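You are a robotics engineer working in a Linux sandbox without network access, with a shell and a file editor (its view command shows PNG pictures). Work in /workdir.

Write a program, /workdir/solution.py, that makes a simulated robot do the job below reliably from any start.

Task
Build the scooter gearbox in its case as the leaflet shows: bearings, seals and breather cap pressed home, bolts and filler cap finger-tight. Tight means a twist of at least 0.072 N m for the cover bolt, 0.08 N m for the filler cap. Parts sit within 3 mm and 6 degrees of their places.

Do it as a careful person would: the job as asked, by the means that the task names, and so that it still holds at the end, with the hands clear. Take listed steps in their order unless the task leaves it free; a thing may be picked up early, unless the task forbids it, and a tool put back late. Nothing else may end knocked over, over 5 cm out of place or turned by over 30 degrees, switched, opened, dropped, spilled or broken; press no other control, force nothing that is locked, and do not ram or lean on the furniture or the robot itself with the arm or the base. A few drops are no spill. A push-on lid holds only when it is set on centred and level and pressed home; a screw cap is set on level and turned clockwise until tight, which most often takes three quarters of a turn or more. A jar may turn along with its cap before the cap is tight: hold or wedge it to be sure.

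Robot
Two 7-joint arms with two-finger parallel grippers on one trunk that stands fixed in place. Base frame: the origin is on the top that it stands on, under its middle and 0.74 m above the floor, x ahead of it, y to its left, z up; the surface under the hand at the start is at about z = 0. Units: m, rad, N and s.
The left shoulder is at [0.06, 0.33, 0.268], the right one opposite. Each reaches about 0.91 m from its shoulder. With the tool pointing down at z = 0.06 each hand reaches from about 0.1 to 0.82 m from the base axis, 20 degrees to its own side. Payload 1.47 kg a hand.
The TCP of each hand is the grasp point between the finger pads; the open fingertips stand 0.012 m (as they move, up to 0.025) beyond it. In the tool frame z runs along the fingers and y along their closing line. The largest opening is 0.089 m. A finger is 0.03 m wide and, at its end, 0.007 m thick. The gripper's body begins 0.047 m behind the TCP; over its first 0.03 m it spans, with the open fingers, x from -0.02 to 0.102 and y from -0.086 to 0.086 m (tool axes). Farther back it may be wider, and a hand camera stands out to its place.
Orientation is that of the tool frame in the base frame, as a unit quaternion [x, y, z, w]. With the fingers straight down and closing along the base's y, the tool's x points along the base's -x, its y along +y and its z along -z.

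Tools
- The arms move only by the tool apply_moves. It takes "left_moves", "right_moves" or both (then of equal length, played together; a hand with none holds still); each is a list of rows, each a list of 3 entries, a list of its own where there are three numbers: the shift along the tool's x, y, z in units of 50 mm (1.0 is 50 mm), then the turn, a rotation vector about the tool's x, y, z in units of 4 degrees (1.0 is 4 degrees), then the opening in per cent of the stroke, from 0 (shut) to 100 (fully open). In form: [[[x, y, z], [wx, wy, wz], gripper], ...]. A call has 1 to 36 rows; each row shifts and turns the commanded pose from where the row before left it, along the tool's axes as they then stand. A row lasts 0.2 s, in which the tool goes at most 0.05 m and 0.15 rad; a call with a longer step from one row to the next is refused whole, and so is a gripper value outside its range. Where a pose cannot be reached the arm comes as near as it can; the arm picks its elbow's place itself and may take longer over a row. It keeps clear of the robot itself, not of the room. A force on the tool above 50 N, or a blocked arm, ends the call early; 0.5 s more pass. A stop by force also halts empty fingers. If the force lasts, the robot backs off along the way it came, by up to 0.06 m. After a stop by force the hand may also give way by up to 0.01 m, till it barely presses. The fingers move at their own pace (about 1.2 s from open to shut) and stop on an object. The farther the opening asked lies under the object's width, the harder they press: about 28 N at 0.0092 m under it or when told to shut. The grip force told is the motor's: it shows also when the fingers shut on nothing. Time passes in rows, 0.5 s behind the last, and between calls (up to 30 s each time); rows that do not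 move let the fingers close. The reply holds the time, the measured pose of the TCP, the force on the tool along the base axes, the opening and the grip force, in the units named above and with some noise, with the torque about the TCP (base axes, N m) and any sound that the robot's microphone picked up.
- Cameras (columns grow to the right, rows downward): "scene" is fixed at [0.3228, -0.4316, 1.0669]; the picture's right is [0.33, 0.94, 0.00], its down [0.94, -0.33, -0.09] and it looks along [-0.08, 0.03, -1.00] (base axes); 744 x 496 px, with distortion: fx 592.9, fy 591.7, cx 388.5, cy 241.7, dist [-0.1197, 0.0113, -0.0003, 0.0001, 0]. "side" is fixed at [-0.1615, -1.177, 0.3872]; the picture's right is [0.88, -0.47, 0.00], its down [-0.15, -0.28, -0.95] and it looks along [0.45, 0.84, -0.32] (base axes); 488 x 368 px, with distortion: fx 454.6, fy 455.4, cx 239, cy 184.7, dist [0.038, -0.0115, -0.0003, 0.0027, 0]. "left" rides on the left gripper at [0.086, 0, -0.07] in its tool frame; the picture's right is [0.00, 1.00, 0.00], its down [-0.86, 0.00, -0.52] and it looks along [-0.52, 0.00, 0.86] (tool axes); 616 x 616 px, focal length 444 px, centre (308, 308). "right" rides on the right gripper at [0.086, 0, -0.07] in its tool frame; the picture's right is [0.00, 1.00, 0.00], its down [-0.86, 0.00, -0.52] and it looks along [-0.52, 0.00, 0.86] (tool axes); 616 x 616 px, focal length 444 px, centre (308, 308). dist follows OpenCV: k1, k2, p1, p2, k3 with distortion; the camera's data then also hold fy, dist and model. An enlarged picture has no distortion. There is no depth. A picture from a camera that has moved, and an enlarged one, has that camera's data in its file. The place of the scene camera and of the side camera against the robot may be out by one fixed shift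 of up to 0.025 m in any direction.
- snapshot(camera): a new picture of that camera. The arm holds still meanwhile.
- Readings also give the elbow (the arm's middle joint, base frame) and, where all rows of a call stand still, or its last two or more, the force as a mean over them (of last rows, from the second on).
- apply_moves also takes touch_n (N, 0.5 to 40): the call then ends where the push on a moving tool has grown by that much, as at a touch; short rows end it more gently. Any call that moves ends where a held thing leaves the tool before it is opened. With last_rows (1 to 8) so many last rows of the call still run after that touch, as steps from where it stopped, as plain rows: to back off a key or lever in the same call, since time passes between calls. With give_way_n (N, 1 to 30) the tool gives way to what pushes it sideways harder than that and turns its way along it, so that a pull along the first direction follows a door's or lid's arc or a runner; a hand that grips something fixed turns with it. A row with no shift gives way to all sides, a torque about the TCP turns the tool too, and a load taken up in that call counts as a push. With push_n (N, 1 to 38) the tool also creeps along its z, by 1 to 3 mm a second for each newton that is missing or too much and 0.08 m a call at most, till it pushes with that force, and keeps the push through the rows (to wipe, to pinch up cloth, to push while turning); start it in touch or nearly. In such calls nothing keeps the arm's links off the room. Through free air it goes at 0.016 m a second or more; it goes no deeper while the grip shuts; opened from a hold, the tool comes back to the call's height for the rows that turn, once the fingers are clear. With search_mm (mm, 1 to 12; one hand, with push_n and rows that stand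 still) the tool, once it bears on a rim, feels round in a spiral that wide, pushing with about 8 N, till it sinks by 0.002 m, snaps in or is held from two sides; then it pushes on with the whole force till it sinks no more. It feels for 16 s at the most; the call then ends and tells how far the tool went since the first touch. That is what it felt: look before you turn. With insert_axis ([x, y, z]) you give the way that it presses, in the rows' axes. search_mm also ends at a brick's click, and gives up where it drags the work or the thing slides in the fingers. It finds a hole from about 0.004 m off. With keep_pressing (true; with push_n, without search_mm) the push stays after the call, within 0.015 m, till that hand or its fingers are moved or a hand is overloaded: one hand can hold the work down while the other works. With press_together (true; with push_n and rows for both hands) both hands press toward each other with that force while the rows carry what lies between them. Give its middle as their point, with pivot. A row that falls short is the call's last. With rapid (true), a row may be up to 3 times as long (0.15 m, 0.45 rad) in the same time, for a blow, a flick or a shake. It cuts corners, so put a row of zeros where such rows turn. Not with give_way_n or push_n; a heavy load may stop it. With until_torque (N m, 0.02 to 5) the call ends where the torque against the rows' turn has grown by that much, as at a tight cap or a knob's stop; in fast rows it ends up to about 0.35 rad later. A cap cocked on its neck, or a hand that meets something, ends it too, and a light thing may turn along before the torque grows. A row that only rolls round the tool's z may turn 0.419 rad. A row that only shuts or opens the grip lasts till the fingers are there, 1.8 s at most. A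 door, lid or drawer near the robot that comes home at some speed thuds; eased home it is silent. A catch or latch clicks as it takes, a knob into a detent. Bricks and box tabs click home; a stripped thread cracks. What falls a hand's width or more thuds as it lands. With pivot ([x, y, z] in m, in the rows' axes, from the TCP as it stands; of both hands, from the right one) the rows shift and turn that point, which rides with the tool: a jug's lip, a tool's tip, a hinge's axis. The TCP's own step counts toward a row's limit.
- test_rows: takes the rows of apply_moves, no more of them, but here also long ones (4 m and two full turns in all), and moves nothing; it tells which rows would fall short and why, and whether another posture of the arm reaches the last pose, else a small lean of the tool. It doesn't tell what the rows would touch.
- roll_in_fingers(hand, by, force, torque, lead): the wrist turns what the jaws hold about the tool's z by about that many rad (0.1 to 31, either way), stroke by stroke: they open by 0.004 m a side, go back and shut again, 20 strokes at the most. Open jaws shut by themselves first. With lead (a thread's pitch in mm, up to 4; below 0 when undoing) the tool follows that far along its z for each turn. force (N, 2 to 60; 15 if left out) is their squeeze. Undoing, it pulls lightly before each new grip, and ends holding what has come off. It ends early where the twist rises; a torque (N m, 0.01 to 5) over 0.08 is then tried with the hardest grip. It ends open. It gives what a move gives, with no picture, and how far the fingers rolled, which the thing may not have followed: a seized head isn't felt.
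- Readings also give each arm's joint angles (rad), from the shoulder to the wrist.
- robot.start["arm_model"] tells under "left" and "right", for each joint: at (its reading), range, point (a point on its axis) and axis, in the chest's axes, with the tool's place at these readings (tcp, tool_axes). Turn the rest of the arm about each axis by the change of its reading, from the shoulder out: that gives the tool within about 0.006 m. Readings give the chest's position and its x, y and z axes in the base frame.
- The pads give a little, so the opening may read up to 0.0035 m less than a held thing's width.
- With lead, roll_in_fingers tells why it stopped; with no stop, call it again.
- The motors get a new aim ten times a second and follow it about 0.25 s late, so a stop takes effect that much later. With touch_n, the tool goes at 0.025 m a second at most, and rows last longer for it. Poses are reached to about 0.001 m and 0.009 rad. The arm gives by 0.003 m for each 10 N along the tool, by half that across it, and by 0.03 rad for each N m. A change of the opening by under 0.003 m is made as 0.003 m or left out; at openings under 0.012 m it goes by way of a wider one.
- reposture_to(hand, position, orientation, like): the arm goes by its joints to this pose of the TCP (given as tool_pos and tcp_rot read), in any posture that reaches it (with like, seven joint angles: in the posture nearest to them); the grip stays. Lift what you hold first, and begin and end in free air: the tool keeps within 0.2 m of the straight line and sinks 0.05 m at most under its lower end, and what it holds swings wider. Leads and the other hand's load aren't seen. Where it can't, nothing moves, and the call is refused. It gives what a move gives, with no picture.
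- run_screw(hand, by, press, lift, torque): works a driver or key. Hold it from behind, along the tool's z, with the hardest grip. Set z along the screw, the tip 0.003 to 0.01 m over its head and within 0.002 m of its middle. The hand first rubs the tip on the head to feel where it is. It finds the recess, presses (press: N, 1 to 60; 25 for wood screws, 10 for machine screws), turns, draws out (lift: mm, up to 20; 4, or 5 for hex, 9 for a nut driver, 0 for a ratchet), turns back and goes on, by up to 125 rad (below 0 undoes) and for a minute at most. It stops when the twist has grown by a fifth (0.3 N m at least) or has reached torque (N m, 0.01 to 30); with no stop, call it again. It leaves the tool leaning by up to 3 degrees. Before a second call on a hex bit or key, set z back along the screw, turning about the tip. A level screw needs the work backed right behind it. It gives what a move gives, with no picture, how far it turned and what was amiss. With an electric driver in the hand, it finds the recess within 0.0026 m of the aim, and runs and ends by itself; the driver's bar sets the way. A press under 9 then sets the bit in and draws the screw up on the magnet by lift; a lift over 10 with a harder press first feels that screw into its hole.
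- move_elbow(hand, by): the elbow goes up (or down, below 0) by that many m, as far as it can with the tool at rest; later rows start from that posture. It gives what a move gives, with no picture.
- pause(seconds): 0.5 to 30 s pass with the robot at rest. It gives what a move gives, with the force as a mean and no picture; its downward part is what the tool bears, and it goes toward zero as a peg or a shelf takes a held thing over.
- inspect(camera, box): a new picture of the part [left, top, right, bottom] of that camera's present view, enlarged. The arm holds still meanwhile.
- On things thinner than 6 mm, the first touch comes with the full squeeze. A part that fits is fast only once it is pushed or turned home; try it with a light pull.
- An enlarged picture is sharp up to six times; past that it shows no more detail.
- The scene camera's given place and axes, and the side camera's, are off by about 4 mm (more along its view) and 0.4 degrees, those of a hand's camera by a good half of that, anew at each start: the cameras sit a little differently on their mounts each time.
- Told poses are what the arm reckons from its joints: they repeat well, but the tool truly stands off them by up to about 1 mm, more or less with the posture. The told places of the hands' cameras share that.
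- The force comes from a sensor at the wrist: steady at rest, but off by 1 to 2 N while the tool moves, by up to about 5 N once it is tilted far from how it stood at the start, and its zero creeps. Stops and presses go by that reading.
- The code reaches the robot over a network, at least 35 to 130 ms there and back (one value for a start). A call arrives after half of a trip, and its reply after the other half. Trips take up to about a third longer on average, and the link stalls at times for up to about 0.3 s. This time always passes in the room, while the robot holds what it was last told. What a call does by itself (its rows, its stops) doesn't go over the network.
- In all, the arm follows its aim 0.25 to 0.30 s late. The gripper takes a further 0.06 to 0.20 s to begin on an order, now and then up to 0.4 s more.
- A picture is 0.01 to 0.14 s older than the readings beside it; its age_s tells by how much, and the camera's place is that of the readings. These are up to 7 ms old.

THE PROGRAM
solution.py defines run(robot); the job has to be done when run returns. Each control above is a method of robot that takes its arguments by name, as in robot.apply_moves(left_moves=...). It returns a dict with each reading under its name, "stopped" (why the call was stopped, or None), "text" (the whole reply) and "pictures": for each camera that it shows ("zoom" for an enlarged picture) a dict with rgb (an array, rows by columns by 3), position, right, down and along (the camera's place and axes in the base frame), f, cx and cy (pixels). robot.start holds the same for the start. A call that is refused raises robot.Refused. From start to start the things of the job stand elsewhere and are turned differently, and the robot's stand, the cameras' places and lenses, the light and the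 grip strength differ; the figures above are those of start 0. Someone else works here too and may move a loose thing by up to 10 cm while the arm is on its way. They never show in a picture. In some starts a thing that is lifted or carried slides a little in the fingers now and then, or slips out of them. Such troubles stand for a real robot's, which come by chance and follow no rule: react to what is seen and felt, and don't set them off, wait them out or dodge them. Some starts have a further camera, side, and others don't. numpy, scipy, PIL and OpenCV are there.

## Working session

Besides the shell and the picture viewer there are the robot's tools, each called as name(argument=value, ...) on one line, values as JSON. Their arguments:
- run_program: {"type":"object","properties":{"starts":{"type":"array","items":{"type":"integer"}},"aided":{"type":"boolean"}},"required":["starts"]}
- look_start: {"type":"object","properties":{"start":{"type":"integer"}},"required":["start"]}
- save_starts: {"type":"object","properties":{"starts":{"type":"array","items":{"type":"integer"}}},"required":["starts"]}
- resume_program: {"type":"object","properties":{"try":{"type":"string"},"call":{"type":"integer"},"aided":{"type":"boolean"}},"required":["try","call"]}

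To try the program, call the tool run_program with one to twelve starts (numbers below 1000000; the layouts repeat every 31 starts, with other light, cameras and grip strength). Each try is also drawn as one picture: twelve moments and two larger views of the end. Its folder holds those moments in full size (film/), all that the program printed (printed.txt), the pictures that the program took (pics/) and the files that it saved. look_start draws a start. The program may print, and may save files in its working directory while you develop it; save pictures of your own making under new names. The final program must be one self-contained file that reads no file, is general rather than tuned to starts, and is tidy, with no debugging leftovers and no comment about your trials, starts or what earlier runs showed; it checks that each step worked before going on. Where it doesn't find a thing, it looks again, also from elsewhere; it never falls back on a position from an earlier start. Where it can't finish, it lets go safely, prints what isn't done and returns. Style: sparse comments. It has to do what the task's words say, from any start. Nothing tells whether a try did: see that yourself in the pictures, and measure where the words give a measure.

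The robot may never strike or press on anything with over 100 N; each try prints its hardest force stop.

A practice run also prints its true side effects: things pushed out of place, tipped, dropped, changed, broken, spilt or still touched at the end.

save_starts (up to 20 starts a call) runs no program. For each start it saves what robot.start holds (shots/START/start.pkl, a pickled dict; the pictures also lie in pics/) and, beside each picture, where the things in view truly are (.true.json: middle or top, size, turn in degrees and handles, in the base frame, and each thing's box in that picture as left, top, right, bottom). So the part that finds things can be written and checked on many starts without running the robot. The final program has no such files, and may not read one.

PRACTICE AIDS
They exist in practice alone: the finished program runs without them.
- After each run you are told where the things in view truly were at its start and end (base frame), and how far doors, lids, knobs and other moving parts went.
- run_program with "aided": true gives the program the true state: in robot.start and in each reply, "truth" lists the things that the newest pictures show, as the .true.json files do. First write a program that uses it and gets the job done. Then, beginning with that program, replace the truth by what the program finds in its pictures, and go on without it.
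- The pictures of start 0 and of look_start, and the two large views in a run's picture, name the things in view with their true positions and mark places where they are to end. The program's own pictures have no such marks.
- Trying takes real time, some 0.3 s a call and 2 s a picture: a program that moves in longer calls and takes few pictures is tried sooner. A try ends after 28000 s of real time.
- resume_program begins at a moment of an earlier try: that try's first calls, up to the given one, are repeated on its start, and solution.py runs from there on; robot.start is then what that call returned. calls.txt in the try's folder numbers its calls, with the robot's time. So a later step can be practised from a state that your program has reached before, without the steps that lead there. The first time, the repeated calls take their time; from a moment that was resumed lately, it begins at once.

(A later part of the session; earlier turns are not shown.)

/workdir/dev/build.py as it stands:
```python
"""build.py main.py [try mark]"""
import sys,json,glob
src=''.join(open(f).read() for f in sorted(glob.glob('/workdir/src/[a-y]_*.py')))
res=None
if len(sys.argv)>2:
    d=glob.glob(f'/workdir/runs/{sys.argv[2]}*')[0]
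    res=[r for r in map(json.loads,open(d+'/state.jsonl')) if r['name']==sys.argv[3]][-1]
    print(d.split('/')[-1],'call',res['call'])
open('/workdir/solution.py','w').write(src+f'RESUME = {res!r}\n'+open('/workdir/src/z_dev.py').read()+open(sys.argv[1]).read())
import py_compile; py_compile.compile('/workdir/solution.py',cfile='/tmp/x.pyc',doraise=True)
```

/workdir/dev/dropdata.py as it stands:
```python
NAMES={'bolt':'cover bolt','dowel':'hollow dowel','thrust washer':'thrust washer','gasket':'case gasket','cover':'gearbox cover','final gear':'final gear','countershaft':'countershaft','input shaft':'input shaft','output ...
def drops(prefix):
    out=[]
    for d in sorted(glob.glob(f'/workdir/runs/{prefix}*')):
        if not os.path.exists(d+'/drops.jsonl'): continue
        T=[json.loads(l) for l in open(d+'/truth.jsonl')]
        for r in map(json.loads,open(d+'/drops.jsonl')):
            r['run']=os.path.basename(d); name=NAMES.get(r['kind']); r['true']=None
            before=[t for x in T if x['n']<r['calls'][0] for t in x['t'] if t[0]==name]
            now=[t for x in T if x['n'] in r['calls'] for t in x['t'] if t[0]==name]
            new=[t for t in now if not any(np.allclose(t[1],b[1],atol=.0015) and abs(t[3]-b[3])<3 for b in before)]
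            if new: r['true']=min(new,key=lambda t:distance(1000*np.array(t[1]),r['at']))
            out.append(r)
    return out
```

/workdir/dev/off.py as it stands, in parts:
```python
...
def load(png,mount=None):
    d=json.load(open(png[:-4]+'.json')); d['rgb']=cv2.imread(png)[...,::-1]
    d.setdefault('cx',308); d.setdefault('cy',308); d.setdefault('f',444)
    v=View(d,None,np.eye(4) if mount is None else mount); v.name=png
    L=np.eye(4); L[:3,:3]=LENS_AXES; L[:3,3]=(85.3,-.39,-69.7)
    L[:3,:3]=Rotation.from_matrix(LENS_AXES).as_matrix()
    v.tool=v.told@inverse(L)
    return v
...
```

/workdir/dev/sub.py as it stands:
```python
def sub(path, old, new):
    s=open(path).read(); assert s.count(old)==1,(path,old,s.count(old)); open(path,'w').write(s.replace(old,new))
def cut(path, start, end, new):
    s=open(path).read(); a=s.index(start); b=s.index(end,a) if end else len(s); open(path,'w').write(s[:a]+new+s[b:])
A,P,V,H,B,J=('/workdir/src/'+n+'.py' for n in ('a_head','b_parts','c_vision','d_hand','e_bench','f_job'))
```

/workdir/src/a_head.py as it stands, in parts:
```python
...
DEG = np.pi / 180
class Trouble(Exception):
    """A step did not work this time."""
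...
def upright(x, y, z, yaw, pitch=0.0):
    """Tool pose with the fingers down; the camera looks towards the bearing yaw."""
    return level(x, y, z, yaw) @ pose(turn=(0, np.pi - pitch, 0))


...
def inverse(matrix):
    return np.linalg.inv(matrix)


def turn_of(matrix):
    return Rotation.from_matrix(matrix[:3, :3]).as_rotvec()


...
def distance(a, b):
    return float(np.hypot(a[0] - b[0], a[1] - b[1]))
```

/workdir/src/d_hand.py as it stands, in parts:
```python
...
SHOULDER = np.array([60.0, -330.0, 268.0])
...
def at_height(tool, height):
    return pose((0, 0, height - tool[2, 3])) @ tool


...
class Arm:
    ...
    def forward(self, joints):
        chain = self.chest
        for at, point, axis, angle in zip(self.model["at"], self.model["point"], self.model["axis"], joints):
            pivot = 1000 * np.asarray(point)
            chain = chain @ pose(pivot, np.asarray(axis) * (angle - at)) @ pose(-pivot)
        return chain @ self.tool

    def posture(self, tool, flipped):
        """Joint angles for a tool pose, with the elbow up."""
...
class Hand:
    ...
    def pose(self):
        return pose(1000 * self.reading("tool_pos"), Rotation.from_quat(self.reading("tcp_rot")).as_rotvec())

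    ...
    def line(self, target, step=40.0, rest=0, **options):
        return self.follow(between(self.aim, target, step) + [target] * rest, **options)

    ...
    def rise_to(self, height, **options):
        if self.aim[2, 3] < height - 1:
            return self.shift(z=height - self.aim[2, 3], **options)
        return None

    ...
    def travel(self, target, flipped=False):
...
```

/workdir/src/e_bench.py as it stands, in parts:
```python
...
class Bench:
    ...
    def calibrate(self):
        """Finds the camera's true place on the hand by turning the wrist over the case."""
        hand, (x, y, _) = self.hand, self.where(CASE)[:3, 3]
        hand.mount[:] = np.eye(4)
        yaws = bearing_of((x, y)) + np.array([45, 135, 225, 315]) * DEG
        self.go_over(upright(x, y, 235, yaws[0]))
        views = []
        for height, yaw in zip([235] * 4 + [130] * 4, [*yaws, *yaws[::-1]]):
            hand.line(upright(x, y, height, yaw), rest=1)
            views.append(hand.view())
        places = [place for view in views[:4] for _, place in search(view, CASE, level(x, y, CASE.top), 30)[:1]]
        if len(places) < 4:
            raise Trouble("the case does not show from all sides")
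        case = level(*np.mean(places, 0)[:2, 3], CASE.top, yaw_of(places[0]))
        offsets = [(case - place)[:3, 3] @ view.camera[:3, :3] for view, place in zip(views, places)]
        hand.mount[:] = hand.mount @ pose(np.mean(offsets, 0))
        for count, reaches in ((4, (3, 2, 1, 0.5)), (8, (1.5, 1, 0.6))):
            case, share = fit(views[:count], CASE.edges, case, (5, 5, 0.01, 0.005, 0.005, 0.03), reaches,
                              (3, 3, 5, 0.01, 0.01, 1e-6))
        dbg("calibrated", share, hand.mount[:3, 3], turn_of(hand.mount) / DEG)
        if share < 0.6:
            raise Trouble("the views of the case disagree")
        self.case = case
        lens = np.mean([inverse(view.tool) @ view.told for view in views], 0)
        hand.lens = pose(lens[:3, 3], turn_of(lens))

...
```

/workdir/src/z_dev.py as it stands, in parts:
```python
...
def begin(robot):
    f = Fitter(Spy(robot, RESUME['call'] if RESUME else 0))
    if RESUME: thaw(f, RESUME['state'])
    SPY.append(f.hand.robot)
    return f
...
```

```bash
cd /workdir && python - <<'E'
import json,glob
names={}
for f in glob.glob('/workdir/shots/*/pics/*.true.json'):
    for t in json.load(open(f))['things']: names.setdefault(t['name'],t)
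for n,t in names.items(): print(n,t['centre'],t['size'],t['yaw'])
E
python - <<'E'
exec(open('/workdir/dev/off.py').read()); exec(open('/workdir/dev/dropdata.py').read())
for r in sorted(drops('034')+drops('035'),key=lambda r:r['kind']):
    t=r['true']
    print(r['run'][-3:],r['kind'],r['first'],np.round(r['at']), None if not t else (np.round(1000*np.array(t[1])),t[3],round(distance(1000*np.array(t[1]),r['at']))))
E
```

```text
input shaft [0.426, -0.343, 0.047] [0.021, 0.021, 0.082] -90.0
countershaft [0.427, -0.428, 0.032] [0.077, 0.077, 0.052] -90.0
output shaft [0.427, -0.513, 0.052] [0.024, 0.024, 0.092] -90.0
final gear [0.233, -0.627, 0.011] [0.084, 0.084, 0.022] -90.0
thrust washer [0.337, -0.602, 0.015] [0.026, 0.026, 0.002] -90.0
hollow dowel [0.122, -0.721, 0.009] [0.012, 0.012, 0.018] -57.0
case gasket [0.388, -0.173, 0.013] [0.199, 0.14, 0.002] -90.0
gearbox cover [0.156, -0.135, 0.009] [0.199, 0.14, 0.018] -108.0
small ball bearing [0.108, -0.505, 0.005] [0.032, 0.031, 0.01] -106.0
medium ball bearing [0.06, -0.588, 0.006] [0.035, 0.034, 0.011] -86.0
large ball bearing [0.014, -0.686, 0.006] [0.04, 0.039, 0.012] -63.0
cover bolt [0.451, -0.576, 0.018] [0.017, 0.017, 0.036] -96.0
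500 bolt 12 [ 411. -612.   80.] None
500 bolt 12 [ 285. -518.  128.] (array([ 328., -568.,    9.]), 91, 66)
500 bolt 12 [ 194. -518.  129.] (array([ 195., -518.,   72.]), 0, 2)
500 bolt 12 [ 429. -590.  183.] (array([ 473., -599.,    7.]), 79, 45)
502 bolt 12 [ 255. -344.  128.] (array([ 255., -343.,   72.]), 0, 1)
502 bolt 12 [ 336. -518.  129.] (array([ 335., -518.,   72.]), 0, 1)
502 bolt 12 [ 245. -518.  132.] (array([ 245., -518.,   72.]), 0, 1)
502 bolt 12 [ 325. -344.  129.] (array([ 387., -346.,   15.]), 44, 62)
503 bolt 7 [ 298. -364.  184.] (array([ 356., -405.,    7.]), 79, 71)
503 bolt 7 [ 285. -517.  183.] (array([ 417., -465.,   21.]), 79, 142)
503 bolt 7 [ 195. -518.  133.] (array([ 194., -518.,   77.]), 3, 1)
503 bolt 7 [ 423. -676.  183.] None
504 bolt 7 [ 204. -343.  128.] (array([ 209., -318.,   17.]), 132, 25)
504 bolt 7 [ 414. -598.   80.] None
504 bolt 7 [ 195. -517.  128.] (array([ 235., -588.,    7.]), 79, 82)
504 bolt 7 [ 395. -501.  182.] (array([ 472., -529.,    7.]), 79, 81)
505 bolt 12 [ 254. -342.  126.] (array([ 166., -400.,    7.]), 79, 105)
505 bolt 12 [ 488. -666.   80.] None
505 bolt 12 [ 324. -584.  183.] (array([ 267., -554.,   10.]), 102, 64)
505 bolt 12 [ 473. -532.  184.] (array([ 500., -479.,    7.]), 79, 59)
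506 bolt 7 [ 383. -474.  183.] (array([ 348., -385.,    7.]), 79, 96)
506 bolt 7 [ 286. -518.  128.] (array([ 289., -522.,   78.]), 21, 6)
506 bolt 7 [ 196. -517.  128.] (array([ 220., -507.,   65.]), 103, 27)
506 bolt 7 [ 276. -344.  184.] (array([ 272., -393.,   32.]), 83, 49)
507 bolt 5 [ 254. -343.  131.] (array([ 268., -340.,   70.]), 75, 14)
507 bolt 5 [ 336. -518.  183.] (array([ 277., -421.,   39.]), 121, 114)
507 bolt 5 [ 245. -518.  129.] (array([ 245., -518.,   72.]), 0, 1)
507 bolt 5 [ 460. -696.   80.] None
508 bolt 7 [ 254. -342.  130.] (array([ 188., -312.,    7.]), 79, 73)
508 bolt 7 [ 336. -518.  129.] (array([ 312., -505.,   66.]), 103, 27)
508 bolt 7 [ 246. -518.  129.] (array([ 115., -519.,    7.]), 79, 131)
508 bolt 7 [ 390. -406.  183.] (array([ 395., -460.,    7.]), 79, 54)
509 bolt 7 [ 255. -343.  128.] (array([ 265., -381.,   42.]), 180, 40)
509 bolt 7 [ 459. -705.   80.] None
509 bolt 7 [ 244. -518.  144.] (array([ 245., -518.,   72.]), 0, 1)
509 bolt 7 [ 326. -342.  183.] (array([ 316., -350.,   69.]), 71, 12)
500 breather cap 12 [ 286. -448.  161.] None
502 breather cap 12 [ 383. -546.  159.] None
503 breather cap 7 [ 294. -493.  159.] None
504 breather cap 7 [ 274. -436.  160.] None
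505 breather cap 12 [ 243. -752.   56.] None
506 breather cap 7 [ 360. -757.   57.] None
507 breather cap 5 [ 324. -437.  116.] None
508 breather cap 7 [ 324. -436.  159.] None
509 breather cap 7 [ 340. -768.   56.] None
507 countershaft 5 [ 440. -421.   98.] None
510 countershaft 0 [ 291. -423.  102.] (array([ 290., -420.,   44.]), 7, 3)
511 countershaft 5 [ 240. -423.  106.] (array([ 240., -423.,   45.]), 0, 1)
512 countershaft 0 [ 290. -423.  104.] (array([ 288., -422.,   43.]), 4, 2)
513 countershaft 0 [ 239. -423.  102.] (array([ 239., -423.,   42.]), 0, 0)
514 countershaft 3 [ 284. -433.  146.] (array([ 363., -441.,   26.]), 0, 79)
517 countershaft 3 [ 290. -423.  105.] (array([ 296., -426.,   50.]), 17, 7)
503 cover 7 [ 239. -478.  155.] (array([ 239., -432.,   85.]), 5, 46)
504 cover 7 [ 193. -106.  158.] (array([ 160., -125.,    9.]), 0, 38)
506 cover 7 [ 221. -239.   57.] None
508 cover 7 [ 323. -282.  159.] (array([ 275., -148.,    9.]), 0, 142)
509 cover 7 [ 322. -291.  159.] (array([ 303., -176.,   16.]), 6, 116)
503 dowel 7 [ 300. -413.  100.] (array([ 299., -414.,   71.]), 15, 1)
503 dowel 7 [ 180. -474.  100.] (array([ 182., -476.,   70.]), 31, 2)
504 dowel 7 [ 260. -597.  159.] (array([ 252., -563.,    6.]), 90, 35)
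504 dowel 7 [ 180. -475.   97.] (array([ 178., -477.,   70.]), 26, 2)
506 dowel 7 [ 298. -412.   97.] (array([ 298., -413.,   71.]), 1, 1)
506 dowel 7 [ 180. -475.   96.] (array([ 179., -475.,   72.]), 1, 1)
507 dowel 5 [ 349. -412.   97.] (array([ 348., -412.,   71.]), 9, 1)
507 dowel 5 [ 229. -474.   96.] (array([ 229., -474.,   71.]), 9, 0)
508 dowel 7 [ 231. -741.   56.] None
508 dowel 7 [ 294. -702.  158.] (array([ 242., -756.,    6.]), 90, 75)
509 dowel 7 [ 349. -412.   96.] (array([ 348., -412.,   71.]), 2, 1)
509 dowel 7 [ 229. -474.   98.] (array([ 227., -476.,   70.]), 20, 3)
500 filler cap 12 [ 206. -441.  118.] None
502 filler cap 12 [ 275. -467.  166.] None
503 filler cap 7 [ 206. -438.  165.] None
504 filler cap 7 [ 206. -438.  129.] None
505 filler cap 12 [ 289. -493.  166.] None
506 filler cap 7 [ 206. -439.  118.] None
507 filler cap 5 [ 326. -680.  166.] None
508 filler cap 7 [ 256. -438.  166.] None
509 filler cap 7 [ 294. -497.  165.] None
510 final gear 0 [ 290. -477.  118.] (array([ 295., -481.,   50.]), 15, 7)
511 final gear 5 [ 259. -538.  167.] (array([ 256., -623.,   11.]), 0, 85)
512 final gear 0 [ 289. -477.  118.] (array([ 297., -473.,   67.]), 10, 8)
513 final gear 0 [ 241. -476.  156.] (array([ 247., -481.,   50.]), 22, 8)
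514 final gear 3 [ 240. -477.  126.] (array([ 260., -594.,   11.]), 0, 118)
517 final gear 3 [ 290. -477.  118.] (array([ 295., -483.,   67.]), 19, 8)
503 gasket 7 [ 190. -426.  149.] (array([ 209., -444.,   64.]), 24, 26)
504 gasket 7 [ 190. -427.  100.] (array([ 236., -436.,   71.]), 5, 47)
506 gasket 7 [ 365. -302.  237.] (array([ 329., -238.,   12.]), 0, 74)
508 gasket 7 [ 240. -425.  101.] (array([ 287., -430.,   65.]), 0, 47)
509 gasket 7 [ 368. -169.   58.] (array([ 413., -179.,   13.]), 0, 46)
500 input seal 12 [ 438. -562.   54.] None
502 input seal 12 [ 289. -374.  135.] None
503 input seal 7 [ 355. -689.   54.] None
504 input seal 7 [ 282. -708.  156.] None
505 input seal 12 [ 401. -659.  157.] None
506 input seal 7 [ 240. -372.  131.] None
507 input seal 5 [ 290. -373.  131.] None
508 input seal 7 [ 290. -372.  157.] None
509 input seal 7 [ 376. -444.  156.] None
510 input shaft 0 [ 290. -372.  157.] (array([ 410., -329.,   18.]), 76, 127)
512 input shaft 0 [ 435. -339.  158.] (array([ 411., -318.,   13.]), 100, 32)
513 input shaft 0 [ 370. -353.  157.] (array([ 599., -312.,   10.]), 93, 233)
514 input shaft 3 [ 240. -373.  106.] (array([ 240., -373.,   59.]), 0, 0)
517 input shaft 3 [ 289. -372.  121.] (array([ 274., -386.,   34.]), 91, 21)
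510 large bearing 0 [ 290. -476.   72.] (array([ 290., -477.,   26.]), 12, 1)
512 large bearing 0 [ 290. -478.   59.] (array([ 290., -477.,   23.]), 0, 1)
513 large bearing 0 [ 163. -645.  126.] (array([ 102., -695.,    6.]), 0, 79)
510 medium bearing 0 [ 254. -509.  125.] (array([ 205., -566.,   13.]), 29, 75)
512 medium bearing 0 [ 230. -696.  125.] (array([ 214., -718.,    6.]), 0, 27)
513 medium bearing 0 [  94. -601.  125.] (array([  25., -620.,    6.]), 0, 72)
500 output seal 12 [ 240. -479.  142.] None
502 output seal 12 [ 327. -536.  157.] None
503 output seal 7 [ 240. -476.  157.] None
504 output seal 7 [ 289. -537.  157.] None
505 output seal 12 [ 290. -477.  143.] None
506 output seal 7 [ 316. -676.  157.] None
507 output seal 5 [ 290. -478.  157.] None
508 output seal 7 [ 290. -477.  144.] None
509 output seal 7 [ 289. -476.  157.] None
510 output shaft 0 [ 290. -477.  117.] (array([ 289., -477.,   74.]), 1, 1)
512 output shaft 0 [ 290. -477.  121.] (array([ 290., -477.,   67.]), 0, 0)
513 output shaft 0 [ 240. -476.  121.] (array([ 236., -475.,   62.]), 0, 4)
514 output shaft 3 [ 240. -478.  119.] (array([ 240., -477.,   66.]), 0, 1)
517 output shaft 3 [ 290. -477.  118.] (array([ 290., -477.,   66.]), 0, 0)
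510 small bearing 0 [ 218. -483.  125.] (array([ 189., -577.,    5.]), 0, 98)
512 small bearing 0 [ 221. -500.  125.] (array([ 143., -512.,    5.]), 0, 79)
513 small bearing 0 [ 181. -560.  125.] (array([ 151., -580.,    5.]), 0, 36)
503 thrust washer 7 [ 240. -422.   94.] (array([ 240., -423.,   67.]), 25, 1)
504 thrust washer 7 [ 240. -423.   95.] (array([ 240., -423.,   67.]), 23, 0)
506 thrust washer 7 [ 301. -487.  149.] (array([ 335., -540.,    1.]), 0, 63)
507 thrust washer 5 [ 290. -424.  150.] (array([ 309., -412.,   27.]), 9, 22)
508 thrust washer 7 [ 290. -423.   95.] (array([ 290., -423.,   59.]), 0, 1)
509 thrust washer 7 [ 290. -422.   95.] (array([ 290., -423.,   59.]), 0, 1)
```

View /workdir/start0/pics/000_scene.png

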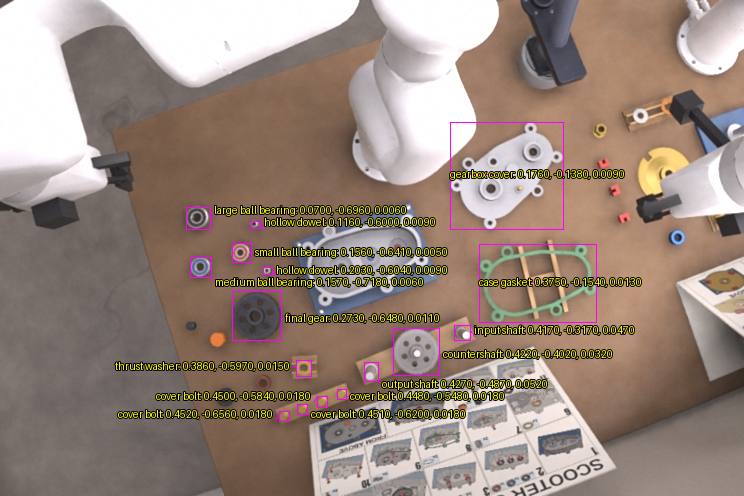

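```bash
cd /workdir && python - <<'E'
exec(open('/workdir/dev/sub.py').read())
sub(B,'if share < 0.6:\n            raise Trouble("the views','if share < 0.35:\n            raise Trouble("the views')
E
cat > dev/x_reach.py <<'E'
def rows_of(hand, path):
    poses = [hand.aim] + path
    return [[list(np.round(s[:3, 3] / 50, 6)), list(np.round(turn_of(s) / (4 * DEG), 6)), 50.0] for s in (inverse(a) @ b for a, b in zip(poses, poses[1:]))]
def run(robot):
    f = begin(robot); hand = f.hand
    left = Hand(hand.robot, 'left')
    left.rise_to(390); left.line(upright(320,170,400,-20*DEG))
    out = open('reach.txt', 'w')
    def test(tag, target):
        hover = pose((0, 0, 60)) @ target
        r = robot.test_rows(right_moves=rows_of(hand, [at_height(target, 200), hover, target]))
        q = hand.arm.posture(target, hand.flipped); e = inverse(target) @ hand.arm.forward(q)
        out.write(f"{tag} ik={np.linalg.norm(e[:3,3]):.1f}/{np.linalg.norm(turn_of(e))/DEG:.1f} q={np.round(q,2)} keys={list(r)} :: {r['text']!r}\n"); out.flush()
    for flipped in (False, True):
        b = -70 * DEG
        at = lambda r: (SHOULDER[0] + r * np.cos(b), SHOULDER[1] + r * np.sin(b))
        hand.travel(upright(*at(260), 210, b + np.pi + 70 * DEG * flipped), flipped)
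        for r in (95, 110, 125, 140, 155, 170):
            for lean in (0, 15, 30):
                for turn in ((0,) if lean else (0, 70)):
                    test(f'fl={flipped} r={r} lean={lean} turn={turn}', upright(*at(r), 30, b + np.pi + turn * DEG, lean * DEG))
    hand.travel(upright(300, -600, 210, 130 * DEG), False)
    for r in (200, 300, 420, 520):
        b = -50 * DEG
        for turn in (0, 50, 90, 130, 160):
            for lean in (30, -60):
                test(f'r={r} lean={lean} turn={turn}', upright(SHOULDER[0] + r * np.cos(b), SHOULDER[1] + r * np.sin(b), 25, b + np.pi + turn * DEG, lean * DEG))
E
python dev/build.py dev/x_reach.py
```

```text
(no output)
```

run_program(starts=[0])

```text
start 0: the program ran to its end; ended at 43 s after 101 calls; force stops 0; side effects: none; picture: runs/036_start0/film.png
truly, at the start (base frame, m): input shaft middle [0.417, -0.317, 0.047], turned -87.0 degrees; countershaft middle [0.422, -0.402, 0.032], turned -87.0 degrees; output shaft middle [0.427, -0.487, 0.052], turned -87.0 degrees; final gear middle [0.273, -0.648, 0.011], turned -94.0 degrees; thrust washer middle [0.386, -0.597, 0.015], turned -106.0 degrees; hollow dowel middle [0.116, -0.6, 0.009], turned -68.0 degrees; hollow dowel middle [0.203, -0.604, 0.009], turned -57.0 degrees; case gasket middle [0.375, -0.154, 0.013], turned -97.0 degrees; gearbox cover middle [0.176, -0.138, 0.009], turned -68.0 degrees; small ball bearing middle [0.156, -0.641, 0.005], turned -98.0 degrees; medium ball bearing middle [0.157, -0.718, 0.006], turned -82.0 degrees; large ball bearing middle [0.07, -0.696, 0.006], turned -77.0 degrees; cover bolt middle [0.448, -0.548, 0.018], turned -88.0 degrees; cover bolt middle [0.45, -0.584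, 0.018], turned -88.0 degrees; cover bolt middle [0.451, -0.62, 0.018], turned -88.0 degrees; cover bolt middle [0.452, -0.656, 0.018], turned -88.0 degrees
truly, at the end (base frame, m): input shaft middle [0.417, -0.317, 0.047], turned -87.0 degrees; countershaft middle [0.422, -0.402, 0.032], turned -87.0 degrees; output shaft middle [0.427, -0.487, 0.052], turned -87.0 degrees; final gear middle [0.273, -0.648, 0.011], turned -94.0 degrees; thrust washer middle [0.386, -0.597, 0.015], turned -106.0 degrees; hollow dowel middle [0.116, -0.6, 0.009], turned -68.0 degrees; hollow dowel middle [0.203, -0.604, 0.009], turned -57.0 degrees; case gasket middle [0.375, -0.154, 0.013], turned -97.0 degrees; gearbox cover middle [0.176, -0.138, 0.009], turned -68.0 degrees; small ball bearing middle [0.156, -0.641, 0.005], turned -98.0 degrees; medium ball bearing middle [0.157, -0.718, 0.006], turned -82.0 degrees; large ball bearing middle [0.07, -0.696, 0.006], turned -77.0 degrees; cover bolt middle [0.448, -0.548, 0.018], turned -88.0 degrees; cover bolt middle [0.45, -0.584, 0.018], turned -88.0 degrees; cover bolt middle [0.451, -0.62, 0.018], turned -88.0 degrees; cover bolt middle [0.452, -0.656, 0.018], turned -88.0 degrees
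```

```bash
cd /workdir && head -3 runs/036_start0/reach.txt; sed -e 's/keys=\[[^]]*\]//' runs/036_start0/reach.txt | cut -c1-330
```

```text
fl=False r=95 lean=0 turn=0 ik=32.6/12.4 q=[-2.1  -1.97  1.53  3.11  1.36  2.12 -0.93] keys=['stopped', 'text', 'right hand would fall short', 'pictures'] :: "right hand would fall short: row 1, 2, 3 (row 1: the arm would meet the robot's body; short by 0.047 m and 0.0 rad; no clear posture reaches the last pose from here; it does with the tool turned by [0.227, 0.471, 0.0] rad about the base axes)"
fl=False r=95 lean=0 turn=70 ik=32.7/12.4 q=[-2.1  -1.97  1.53  3.11  1.36  2.12 -2.14] keys=['stopped', 'text', 'right hand would fall short', 'pictures'] :: "right hand would fall short: row 1, 2, 3 (row 1: the arm would meet the robot's body; short by 0.034 m and 0.262 rad; no clear posture reaches the last pose from here)"
fl=False r=95 lean=15 turn=0 ik=7.6/2.9 q=[-2.06 -1.97  1.61  3.11  1.35  2.18 -0.93] keys=['stopped', 'text', 'right hand would fall short', 'pictures'] :: "right hand would fall short: row 1, 2, 3 (row 1: the arm would meet the robot's body; short by 0.004 m and 0.0 rad; no clear posture reaches the last pose from here; it does with the tool turned by [0.105, 0.227, 0.052] rad about the base axes)"
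fl=False r=95 lean=0 turn=0 ik=32.6/12.4 q=[-2.1  -1.97  1.53  3.11  1.36  2.12 -0.93]  :: "right hand would fall short: row 1, 2, 3 (row 1: the arm would meet the robot's body; short by 0.047 m and 0.0 rad; no clear posture reaches the last pose from here; it does with the tool turned by [0.227, 0.471, 0.0] rad about the base a
fl=False r=95 lean=0 turn=70 ik=32.7/12.4 q=[-2.1  -1.97  1.53  3.11  1.36  2.12 -2.14]  :: "right hand would fall short: row 1, 2, 3 (row 1: the arm would meet the robot's body; short by 0.034 m and 0.262 rad; no clear posture reaches the last pose from here)"
fl=False r=95 lean=15 turn=0 ik=7.6/2.9 q=[-2.06 -1.97  1.61  3.11  1.35  2.18 -0.93]  :: "right hand would fall short: row 1, 2, 3 (row 1: the arm would meet the robot's body; short by 0.004 m and 0.0 rad; no clear posture reaches the last pose from here; it does with the tool turned by [0.105, 0.227, 0.052] rad about the base 
fl=False r=95 lean=30 turn=0 ik=0.0/0.0 q=[-1.22 -0.39 -0.    3.09  0.    0.96  0.  ]  :: 'every row is in reach'
fl=False r=110 lean=0 turn=0 ik=27.3/10.5 q=[-2.1  -1.97  1.54  3.11  1.4   2.1  -0.91]  :: "right hand would fall short: row 1, 2, 3 (row 1: the arm would meet the robot's body; short by 0.019 m and 0.0 rad; no clear posture reaches the last pose from here; it does with the tool turned by [0.105, 0.244, 0.0] rad about the base 
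fl=False r=110 lean=0 turn=70 ik=27.3/10.5 q=[-2.1  -1.97  1.54  3.11  1.4   2.1  -2.13]  :: "right hand would fall short: row 1, 2, 3 (row 1: the arm would meet the robot's body; short by 0.021 m and 0.175 rad; no clear posture reaches the last pose from here)"
fl=False r=110 lean=15 turn=0 ik=2.3/0.9 q=[-2.06 -1.97  1.61  3.11  1.39  2.15 -0.92]  :: 'every row is in reach'
fl=False r=110 lean=30 turn=0 ik=0.0/0.0 q=[-1.22 -0.32 -0.    3.04  0.    0.95  0.  ]  :: 'every row is in reach'
fl=False r=125 lean=0 turn=0 ik=22.0/8.5 q=[-2.09 -1.97  1.56  3.11  1.45  2.07 -0.89]  :: "right hand would fall short: row 1, 2, 3 (row 1: the arm would meet the robot's body; short by 0.017 m and 0.0 rad; another posture of the arm reaches the last pose)"
fl=False r=125 lean=0 turn=70 ik=22.0/8.5 q=[-2.09 -1.97  1.56  3.11  1.45  2.07 -2.11]  :: "right hand would fall short: row 1, 2, 3 (row 1: the arm would meet the robot's body; short by 0.011 m and 0.105 rad; no clear posture reaches the last pose from here; it does with the tool turned by [0.524, 0.0, 0.0] rad about the base 
fl=False r=125 lean=15 turn=0 ik=1.2/0.4 q=[-2.05 -1.24  1.34  3.11  1.14  1.44 -0.76]  :: 'every row is in reach'
fl=False r=125 lean=30 turn=0 ik=0.0/0.0 q=[-1.22 -0.26 -0.    2.99  0.    0.94  0.  ]  :: 'every row is in reach'
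fl=False r=140 lean=0 turn=0 ik=16.8/6.5 q=[-2.09 -1.97  1.57  3.11  1.49  2.05 -0.88]  :: 'right hand would fall short: row 2, 3 (row 2: joint 2, 4 at its end (1 is at the shoulder); short by 0.01 m and 0.0 rad; another posture of the arm reaches the last pose)'
fl=False r=140 lean=0 turn=70 ik=16.8/6.5 q=[-2.09 -1.97  1.57  3.11  1.49  2.05 -2.09]  :: "right hand would fall short: row 1, 2, 3 (row 1: the arm would meet the robot's body; short by 0.004 m and 0.035 rad; no clear posture reaches the last pose from here; it does with the tool turned by [0.262, 0.0, 0.0] rad about the base 
fl=False r=140 lean=15 turn=0 ik=1.1/0.4 q=[-1.9  -0.75  1.    3.11  0.78  0.99 -0.52]  :: 'every row is in reach'
fl=False r=140 lean=30 turn=0 ik=0.0/0.0 q=[-1.22 -0.21 -0.    2.94  0.    0.93  0.  ]  :: 'every row is in reach'
fl=False r=155 lean=0 turn=0 ik=11.6/4.6 q=[-2.09 -1.96  1.59  3.11  1.54  2.01 -0.86]  :: 'right hand would fall short: row 3 (row 3: joint 2, 4 at its end (1 is at the shoulder); short by 0.047 m and 0.0 rad; another posture of the arm reaches the last pose)'
fl=False r=155 lean=0 turn=70 ik=11.7/4.6 q=[-2.09 -1.96  1.59  3.11  1.54  2.01 -2.08]  :: 'right hand would fall short: row 3 (row 3: joint 2, 4 at its end (1 is at the shoulder); short by 0.047 m and 0.0 rad; another posture of the arm reaches the last pose)'
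fl=False r=155 lean=15 turn=0 ik=0.7/0.3 q=[-1.23 -0.46  0.01  3.11  0.01  0.76 -0.  ]  :: 'every row is in reach'
fl=False r=155 lean=30 turn=0 ik=0.0/0.0 q=[-1.22 -0.16 -0.    2.89  0.    0.93  0.  ]  :: 'every row is in reach'
fl=False r=170 lean=0 turn=0 ik=6.7/2.6 q=[-2.09 -1.72  1.53  3.11  1.5   1.75 -0.84]  :: 'right hand would fall short: row 3 (row 3: joint 2, 4 at its end (1 is at the shoulder); short by 0.011 m and 0.0 rad; another posture of the arm reaches the last pose)'
fl=False r=170 lean=0 turn=70 ik=6.7/2.6 q=[-2.09 -1.72  1.53  3.11  1.5   1.75 -2.06]  :: 'right hand would fall short: row 3 (row 3: joint 2, 4 at its end (1 is at the shoulder); short by 0.011 m and 0.0 rad; another posture of the arm reaches the last pose)'
fl=False r=170 lean=15 turn=0 ik=0.0/0.0 q=[-1.22 -0.39 -0.    3.07  0.    0.73  0.  ]  :: 'every row is in reach'
fl=False r=170 lean=30 turn=0 ik=0.0/0.0 q=[-1.22 -0.11 -0.    2.84  0.    0.93  0.  ]  :: 'every row is in reach'
fl=True r=95 lean=0 turn=0 ik=0.1/0.0 q=[-0.37 -0.38 -0.53  3.07  2.68 -0.44 -2.37]  :: 'right hand would fall short: row 1, 2, 3 (row 1: joint 5, 7 at its end (1 is at the shoulder); short by 0.033 m and 0.244 rad; no clear posture reaches the last pose from here; it does with the tool turned by [0.227, 0.471, 0.0] rad about th
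fl=True r=95 lean=0 turn=70 ik=0.1/0.0 q=[-0.37 -0.38 -0.53  3.07  2.68 -0.44  2.69]  :: "right hand would fall short: row 1, 2, 3 (row 1: the arm would meet the robot's body; short by 0.063 m and 0.0 rad; no clear posture reaches the last pose from here)"
fl=True r=95 lean=15 turn=0 ik=0.2/0.0 q=[ 0.54 -0.38 -1.54  2.88  2.59 -0.62 -2.37]  :: 'right hand would fall short: row 1, 2, 3 (row 1: joint 5, 7 at its end (1 is at the shoulder); short by 0.033 m and 0.244 rad; no clear posture reaches the last pose from here; it does with the tool turned by [0.105, 0.227, 0.052] rad about
fl=True r=95 lean=30 turn=0 ik=0.2/0.0 q=[ 0.87 -0.74 -1.9   2.7   2.43 -0.91 -2.2 ]  :: 'right hand would fall short: row 1, 2, 3 (row 1: joint 5, 7 at its end (1 is at the shoulder); short by 0.033 m and 0.262 rad; another posture of the arm reaches the last pose)'
fl=True r=110 lean=0 turn=0 ik=0.1/0.0 q=[-0.36 -0.32 -0.6   3.02  2.7  -0.43 -2.44]  :: 'right hand would fall short: row 1, 2, 3 (row 1: joint 5, 7 at its end (1 is at the shoulder); short by 0.028 m and 0.227 rad; no clear posture reaches the last pose from here; it does with the tool turned by [0.105, 0.244, 0.0] rad about t
fl=True r=110 lean=0 turn=70 ik=0.1/0.0 q=[-0.36 -0.32 -0.6   3.02  2.7  -0.43  2.62]  :: "right hand would fall short: row 1, 2, 3 (row 1: the arm would meet the robot's body; short by 0.048 m and 0.0 rad; no clear posture reaches the last pose from here)"
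fl=True r=110 lean=15 turn=0 ik=0.2/0.0 q=[ 0.62 -0.4  -1.63  2.83  2.56 -0.64 -2.35]  :: 'right hand would fall short: row 1, 2, 3 (row 1: joint 5, 7 at its end (1 is at the shoulder); short by 0.029 m and 0.244 rad; another posture of the arm reaches the last pose)'
fl=True r=110 lean=30 turn=0 ik=0.2/0.0 q=[ 0.88 -0.77 -1.91  2.66  2.41 -0.95 -2.2 ]  :: 'right hand would fall short: row 1, 2, 3 (row 1: joint 5, 7 at its end (1 is at the shoulder); short by 0.028 m and 0.244 rad; another posture of the arm reaches the last pose)'
fl=True r=125 lean=0 turn=0 ik=0.1/0.0 q=[-0.31 -0.26 -0.68  2.96  2.72 -0.42 -2.51]  :: 'right hand would fall short: row 1, 2, 3 (row 1: joint 5, 7 at its end (1 is at the shoulder); short by 0.025 m and 0.227 rad; another posture of the arm reaches the last pose)'
fl=True r=125 lean=0 turn=70 ik=0.1/0.0 q=[-0.31 -0.26 -0.68  2.96  2.72 -0.42  2.55]  :: "right hand would fall short: row 1, 2, 3 (row 1: the arm would meet the robot's body; short by 0.034 m and 0.0 rad; no clear posture reaches the last pose from here; it does with the tool turned by [0.524, 0.0, 0.0] rad about the base axes
fl=True r=125 lean=15 turn=0 ik=0.2/0.0 q=[ 0.68 -0.44 -1.69  2.78  2.52 -0.68 -2.32]  :: 'right hand would fall short: row 1, 2, 3 (row 1: joint 5, 7 at its end (1 is at the shoulder); short by 0.025 m and 0.244 rad; another posture of the arm reaches the last pose)'
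fl=True r=125 lean=30 turn=0 ik=0.2/0.0 q=[ 0.9  -0.8  -1.93  2.6   2.41 -0.98 -2.21]  :: 'right hand would fall short: row 1, 2, 3 (row 1: joint 5, 7 at its end (1 is at the shoulder); short by 0.025 m and 0.244 rad; another posture of the arm reaches the last pose)'
fl=True r=140 lean=0 turn=0 ik=0.1/0.0 q=[-0.23 -0.22 -0.8   2.91  2.75 -0.41 -2.58]  :: 'right hand would fall short: row 1, 2, 3 (row 1: joint 5, 7 at its end (1 is at the shoulder); short by 0.02 m and 0.209 rad; another posture of the arm reaches the last pose)'
fl=True r=140 lean=0 turn=70 ik=0.1/0.0 q=[-0.23 -0.22 -0.8   2.91  2.75 -0.41  2.49]  :: "right hand would fall short: row 1, 2, 3 (row 1: the arm would meet the robot's body; short by 0.019 m and 0.0 rad; no clear posture reaches the last pose from here; it does with the tool turned by [0.262, 0.0, 0.0] rad about the base axes
fl=True r=140 lean=15 turn=0 ik=0.2/0.0 q=[ 0.74 -0.48 -1.74  2.74  2.49 -0.71 -2.3 ]  :: 'right hand would fall short: row 1, 2, 3 (row 1: joint 5, 7 at its end (1 is at the shoulder); short by 0.022 m and 0.227 rad; another posture of the arm reaches the last pose)'
fl=True r=140 lean=30 turn=0 ik=0.2/0.0 q=[ 0.93 -0.82 -1.95  2.55  2.41 -1.01 -2.22]  :: 'right hand would fall short: row 1, 2, 3 (row 1: joint 5, 7 at its end (1 is at the shoulder); short by 0.022 m and 0.227 rad; another posture of the arm reaches the last pose)'
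fl=True r=155 lean=0 turn=0 ik=0.2/0.0 q=[-0.11 -0.17 -0.95  2.85  2.79 -0.41 -2.64]  :: 'right hand would fall short: row 1, 2, 3 (row 1: joint 5, 7 at its end (1 is at the shoulder); short by 0.018 m and 0.209 rad; another posture of the arm reaches the last pose)'
fl=True r=155 lean=0 turn=70 ik=0.2/0.0 q=[-0.11 -0.17 -0.95  2.85  2.79 -0.41  2.42]  :: 'every row is in reach'
fl=True r=155 lean=15 turn=0 ik=0.2/0.0 q=[ 0.79 -0.51 -1.79  2.69  2.47 -0.74 -2.29]  :: 'right hand would fall short: row 1, 2, 3 (row 1: joint 5, 7 at its end (1 is at the shoulder); short by 0.018 m and 0.209 rad; another posture of the arm reaches the last pose)'
fl=True r=155 lean=30 turn=0 ik=0.2/0.0 q=[ 0.94 -0.86 -1.95  2.5   2.39 -1.06 -2.21]  :: 'right hand would fall short: row 1, 2, 3 (row 1: joint 5, 7 at its end (1 is at the shoulder); short by 0.019 m and 0.227 rad; another posture of the arm reaches the last pose)'
fl=True r=170 lean=0 turn=0 ik=0.2/0.1 q=[ 0.15 -0.16 -1.21  2.81  2.76 -0.42 -2.62]  :: 'right hand would fall short: row 1, 2, 3 (row 1: joint 5, 7 at its end (1 is at the shoulder); short by 0.015 m and 0.209 rad; another posture of the arm reaches the last pose)'
fl=True r=170 lean=0 turn=70 ik=0.2/0.1 q=[ 0.15 -0.16 -1.21  2.81  2.76 -0.42  2.44]  :: 'every row is in reach'
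fl=True r=170 lean=15 turn=0 ik=0.2/0.0 q=[ 0.83 -0.55 -1.83  2.64  2.45 -0.77 -2.29]  :: 'right hand would fall short: row 1, 2, 3 (row 1: joint 5, 7 at its end (1 is at the shoulder); short by 0.015 m and 0.209 rad; another posture of the arm reaches the last pose)'
fl=True r=170 lean=30 turn=0 ik=0.2/0.0 q=[ 0.97 -0.88 -1.97  2.44  2.39 -1.08 -2.24]  :: 'right hand would fall short: row 1, 2, 3 (row 1: joint 5, 7 at its end (1 is at the shoulder); short by 0.016 m and 0.227 rad; another posture of the arm reaches the last pose)'
r=200 lean=30 turn=0 ik=0.0/0.0 q=[-0.87 -0.   -0.    2.74  0.    0.93  0.  ]  :: 'every row is in reach'
r=200 lean=-60 turn=0 ik=11.2/3.7 q=[-0.97 -1.12  3.    2.97  3.   -0.08 -0.05]  :: 'right hand would fall short: row 1, 2, 3 (row 1: joint 2, 4 at its end (1 is at the shoulder); short by 0.063 m and 0.401 rad; no clear posture reaches the last pose from here; it does with the tool turned by [0.401, 0.105, 0.314] rad about the 
r=200 lean=30 turn=50 ik=0.0/0.0 q=[-0.75 -0.08  0.15  2.83 -0.37  0.86 -0.3 ]  :: 'every row is in reach'
r=200 lean=-60 turn=50 ik=0.4/0.1 q=[-2.09  0.08  0.21  3.04  1.25  1.04 -3.12]  :: "right hand would fall short: row 2, 3 (row 2: the arm would meet the robot's body; short by 0.07 m and 0.0 rad; another posture of the arm reaches the last pose)"
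r=200 lean=30 turn=90 ik=0.2/0.0 q=[-1.29 -0.4   0.99  3.06 -0.23  0.58 -0.88]  :: 'every row is in reach'
r=200 lean=-60 turn=90 ik=0.2/0.0 q=[-2.96  0.69  1.1   2.77  0.06  0.89 -2.43]  :: 'every row is in reach'
r=200 lean=30 turn=130 ik=14.1/4.1 q=[ 0.47 -0.64 -1.13  3.11 -1.53  1.08 -0.66]  :: 'right hand would fall short: row 2, 3 (row 2: joint 2, 4 at its end (1 is at the shoulder); short by 0.024 m and 0.0 rad; another posture of the arm reaches the last pose)'
r=200 lean=-60 turn=130 ik=0.1/0.0 q=[-1.72  0.43  0.39  2.46  0.26  1.27 -2.88]  :: 'every row is in reach'
r=200 lean=30 turn=160 ik=1.4/0.6 q=[-1.27 -0.44  0.55  3.11 -2.58  0.05 -0.06]  :: 'right hand would fall short: row 2, 3 (row 2: joint 2, 4 at its end (1 is at the shoulder); short by 0.102 m and 0.0 rad; no clear posture reaches the last pose from here; it does with the tool turned by [-0.07, 0.209, -0.14] rad about the base 
r=200 lean=-60 turn=160 ik=0.1/0.0 q=[-1.2   0.46  0.14  2.33  0.1   1.39 -3.03]  :: 'every row is in reach'
r=300 lean=30 turn=0 ik=0.0/0.0 q=[-0.87  0.25  0.    2.38  0.    1.03  0.  ]  :: 'every row is in reach'
r=300 lean=-60 turn=0 ik=0.1/0.0 q=[ 0.78  1.9  -0.65  3.08  0.4  -1.61  1.87]  :: 'right hand would fall short: row 1, 2, 3 (row 1: joint 4 at its end (1 is at the shoulder); short by 0.015 m and 0.244 rad; no clear posture reaches the last pose from here; it does with the tool turned by [0.087, 0.192, -0.157] rad about the bas
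r=300 lean=30 turn=50 ik=0.0/0.0 q=[-0.36  0.19 -0.31  2.51 -0.33  0.9  -0.41]  :: 'every row is in reach'
r=300 lean=-60 turn=50 ik=0.3/0.1 q=[-2.03  0.22  0.51  2.84  1.54  0.94 -3.01]  :: 'every row is in reach'
r=300 lean=30 turn=90 ik=0.1/0.1 q=[-0.45  0.05 -0.16  2.71 -0.81  0.71 -0.6 ]  :: 'every row is in reach'
r=300 lean=-60 turn=90 ik=0.1/0.0 q=[-2.65  0.88  1.07  2.54  0.07  0.84 -2.24]  :: 'every row is in reach'
r=300 lean=30 turn=130 ik=0.5/0.2 q=[-1.04 -0.09  0.28  2.89 -1.48  0.41 -0.74]  :: 'every row is in reach'
r=300 lean=-60 turn=130 ik=0.1/0.0 q=[-1.7   0.64  0.49  2.12  0.22  1.37 -2.71]  :: 'every row is in reach'
r=300 lean=30 turn=160 ik=0.6/0.3 q=[ 0.32 -0.55 -1.42  2.97 -2.09  0.63 -1.13]  :: 'every row is in reach'
r=300 lean=-60 turn=160 ik=0.1/0.0 q=[-1.18  0.68  0.18  1.93  0.1   1.57 -2.96]  :: 'every row is in reach'
r=420 lean=30 turn=0 ik=0.0/0.0 q=[-0.87  0.55  0.    1.89  0.    1.22  0.  ]  :: 'every row is in reach'
r=420 lean=-60 turn=0 ik=0.0/0.0 q=[-0.87  0.84  0.    2.77  0.   -1.52  0.  ]  :: 'every row is in reach'
r=420 lean=30 turn=50 ik=0.0/0.0 q=[-0.33  0.5  -0.4   2.06 -0.18  1.02 -0.6 ]  :: 'every row is in reach'
r=420 lean=-60 turn=50 ik=0.1/0.0 q=[-2.64  1.22  1.11  2.68 -0.05 -0.02 -1.76]  :: 'every row is in reach'
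r=420 lean=30 turn=90 ik=0.1/0.0 q=[ 0.29  0.53 -0.94  2.36 -0.15  0.6  -1.18]  :: 'every row is in reach'
r=420 lean=-60 turn=90 ik=0.1/0.0 q=[-2.29  1.02  1.01  2.17  0.12  0.88 -2.12]  :: 'every row is in reach'
r=420 lean=30 turn=130 ik=0.1/0.0 q=[ 0.5   0.56 -1.12  2.65  0.03  0.04 -1.93]  :: 'every row is in reach'
r=420 lean=-60 turn=130 ik=0.1/0.0 q=[-1.57  0.93  0.51  1.61  0.19  1.55 -2.54]  :: 'every row is in reach'
r=420 lean=30 turn=160 ik=0.6/0.4 q=[-1.59  0.25  0.64  2.53 -1.97  0.28 -1.01]  :: 'every row is in reach'
r=420 lean=-60 turn=160 ik=0.1/0.0 q=[-1.13  1.02  0.2   1.28  0.08  1.87 -2.87]  :: 'every row is in reach'
r=520 lean=30 turn=0 ik=0.0/0.0 q=[-0.87  0.86  0.    1.35  0.    1.45  0.  ]  :: 'every row is in reach'
r=520 lean=-60 turn=0 ik=0.0/0.0 q=[-0.87  0.8  -0.    2.5   0.   -1.21  0.  ]  :: 'every row is in reach'
r=520 lean=30 turn=50 ik=0.0/0.0 q=[-0.45  0.77 -0.35  1.6  -0.12  1.2  -0.69]  :: 'every row is in reach'
r=520 lean=-60 turn=50 ik=0.1/0.0 q=[-2.34  1.27  1.12  2.36 -0.03  0.02 -1.65]  :: 'every row is in reach'
r=520 lean=30 turn=90 ik=0.1/0.0 q=[-0.07  0.69 -0.69  1.97 -0.15  0.73 -1.24]  :: 'every row is in reach'
r=520 lean=-60 turn=90 ik=0.1/0.0 q=[-2.    1.13  0.94  1.78  0.15  0.99 -2.06]  :: 'every row is in reach'
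r=520 lean=30 turn=130 ik=0.1/0.0 q=[ 0.11  0.64 -0.86  2.3  -0.04  0.16 -1.94]  :: 'every row is in reach'
r=520 lean=-60 turn=130 ik=0.1/0.0 q=[-1.37  1.29  0.51  0.9   0.16  1.85 -2.41]  :: 'every row is in reach'
r=520 lean=30 turn=160 ik=0.1/0.0 q=[-0.25  0.5  -0.55  2.43  0.04 -0.19 -2.64]  :: 'every row is in reach'
r=520 lean=-60 turn=160 ik=17.1/5.4 q=[-1.01  1.46  0.07  0.4   0.21  2.2  -2.83]  :: 'right hand would fall short: row 1, 2, 3 (row 1: the arm is stretched; short by 0.021 m and 0.349 rad; no clear posture reaches the last pose from here; it does with the tool turned by [-0.279, -0.297, -0.314] rad about the base axes)'
```

```bash
cd /workdir && grep -n -i -E "short|body|REFUSED" runs/034_start501/log.txt runs/035_start516/log.txt | cut -c1-420 | head -8; grep -c -i "fell short\|would meet" runs/03[245]*/log.txt | grep -v ":0"; grep -h -o "STOP .*" runs/03[245]*/log.txt | cut -c1-70 | sed 's/[0-9.]\+/N/g' | sort | uniq -c | sort -rn | head; grep -h -o "|| .*" runs/03[245]*/log.txt | cut -c1-90 | sed 's/[-0-9.]\+/N/g' | sort | uniq -c | sort -rn | head -20
```

```text
runs/034_start501/log.txt:172:161 apply_ r3 d=[-92.6  -4.3   0. ] w=[0. 0. 0.] g=43.6 -> t=323 p=[  10.3 -448.6  209.9] yaw=69.9 tilt=[0. 0.] F=[0.3 0.2 0.1] T=[-0.03  0.02  0.  ] o=44.1/0 || right hand out of reach, approached as far as the arm can: row 3 (row 3: the arm would meet the robot's body; short by 0.006 m and 0.0 rad)
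runs/034_start501/log.txt:173:162 apply_ r5 d=[ -6.3  -0.4 130.4] w=[ 0.   0.  -0.1] g=43.6 -> t=324 p=[  10.3 -448.6  209.8] yaw=69.9 tilt=[0.  0.2] F=[ 0.2 -0.1  0.2] T=[0.01 0.02 0.  ] o=44.1/0 || right hand out of reach, approached as far as the arm can: row 1 (row 1: the arm would meet the robot's body; short by 0.033 m and 0.0 rad)
runs/034_start501/log.txt:176:164 apply_ r11 d=[ -5.7   0.9 163.4] w=[ 0.   0.2 -0.1] g=43.6 touch_n=5 -> t=326 p=[  10.1 -447.3  184.1] yaw=69.9 tilt=[-0.   0.3] F=[0.  0.  0.3] T=[ 0.   -0.01 -0.01] o=44.1/0 || right hand out of reach, approached as far as the arm can: row 2 (row 2: the arm would meet the robot's body; short by 0.004 m and 0.0 rad)
runs/034_start501/log.txt:177:165 apply_ r36 d=[ -3.1   0.1 107.5] w=[ 0.1  0.2 -0.1] g=43.6 touch_n=5 -> t=327 p=[  10.2 -447.4  184.3] yaw=70.0 tilt=[0.  0.2] F=[0.2 0.2 0.2] T=[-0.03  0.02 -0.01] o=44.1/0 || right hand out of reach, approached as far as the arm can: row 1 (row 1: the arm would meet the robot's body; short by 0.003 m and 0.0 rad)
runs/034_start501/log.txt:178:165 apply_moves REFUSED row 1 steps farther than a row can; nothing moved
runs/035_start516/log.txt:112:103 apply_ r3 d=[-114.9   10.5    0. ] w=[0. 0. 0.] g=43.6 -> t=195 p=[ 133.7 -435.4  209.8] yaw=119.7 tilt=[-0.1 -0.1] F=[ 0.1 -0.4 -0.3] T=[ 0.05  0.02 -0.01] o=44.1/0 || right hand out of reach, approached as far as the arm can: row 3 (row 3: the arm would meet the robot's body; short by 0.029 m and 0.0 rad)
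runs/035_start516/log.txt:113:104 apply_ r5 d=[-29.    2.  130.3] w=[ 0.1 -0.1 -0.3] g=43.6 -> t=196 p=[ 133.9 -435.5  209.9] yaw=119.7 tilt=[-0.1  0.1] F=[ 0.1 -0.4 -0.2] T=[ 0.05  0.02 -0.01] o=44.1/0 || right hand out of reach, approached as far as the arm can: row 1 (row 1: the arm would meet the robot's body; short by 0.033 m and 0.0 rad)
runs/035_start516/log.txt:116:106 apply_ r12 d=[-28.3   3.  163.6] w=[ 0.1  0.1 -0.3] g=43.6 touch_n=5 -> t=197 p=[ 133.9 -435.4  209.8] yaw=119.7 tilt=[-0.1  0.1] F=[ 0.2 -0.4 -0.1] T=[ 0.05  0.03 -0.01] o=44.1/0 || right hand out of reach, approached as far as the arm can: row 1 (row 1: the arm would meet the robot's body; short by 0.014 m and 0.0 rad)
runs/034_start501/log.txt:4
runs/035_start516/log.txt:3
    119 STOP stopped in row N (right hand): touch
     33 STOP the twist at the wrist rose to the torque asked for || fingers ro
     14 STOP the arm has no room for the strokes || fingers rolled: N stro
      8 STOP stopped in row N (right hand): the held thing left the tool; the 
      6 STOP the twist at the wrist rose to the torque asked for || stops so f
      4 STOP stopped in row N (right hand): touch || stops so far: N, the har
      4 STOP stopped (right hand): the held thing left the tool; the commanded
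      3 STOP the arm has no room for the strokes || stops so far: N, the harde
      2 STOP the arm has no room for the strokes || fingers rolled: N strok
      2 STOP stopped in row N (right hand): the force on the tool passed its l
    621 || stops so far: N, the hardest at N N
    111 || fingers rolled: N strokes: N
     81 || heard: snap
     27 || heard: thud
     20 || stops so far: N, the hardest at N N fingers rolled: N strokes: N
      7 || right hand out of reach, approached as far as the arm can: row N (row N: the arm would 
      6 || heard: snap stops so far: N, the hardest at N N
      1 || heard: thud, thud
      1 || heard: pop
```

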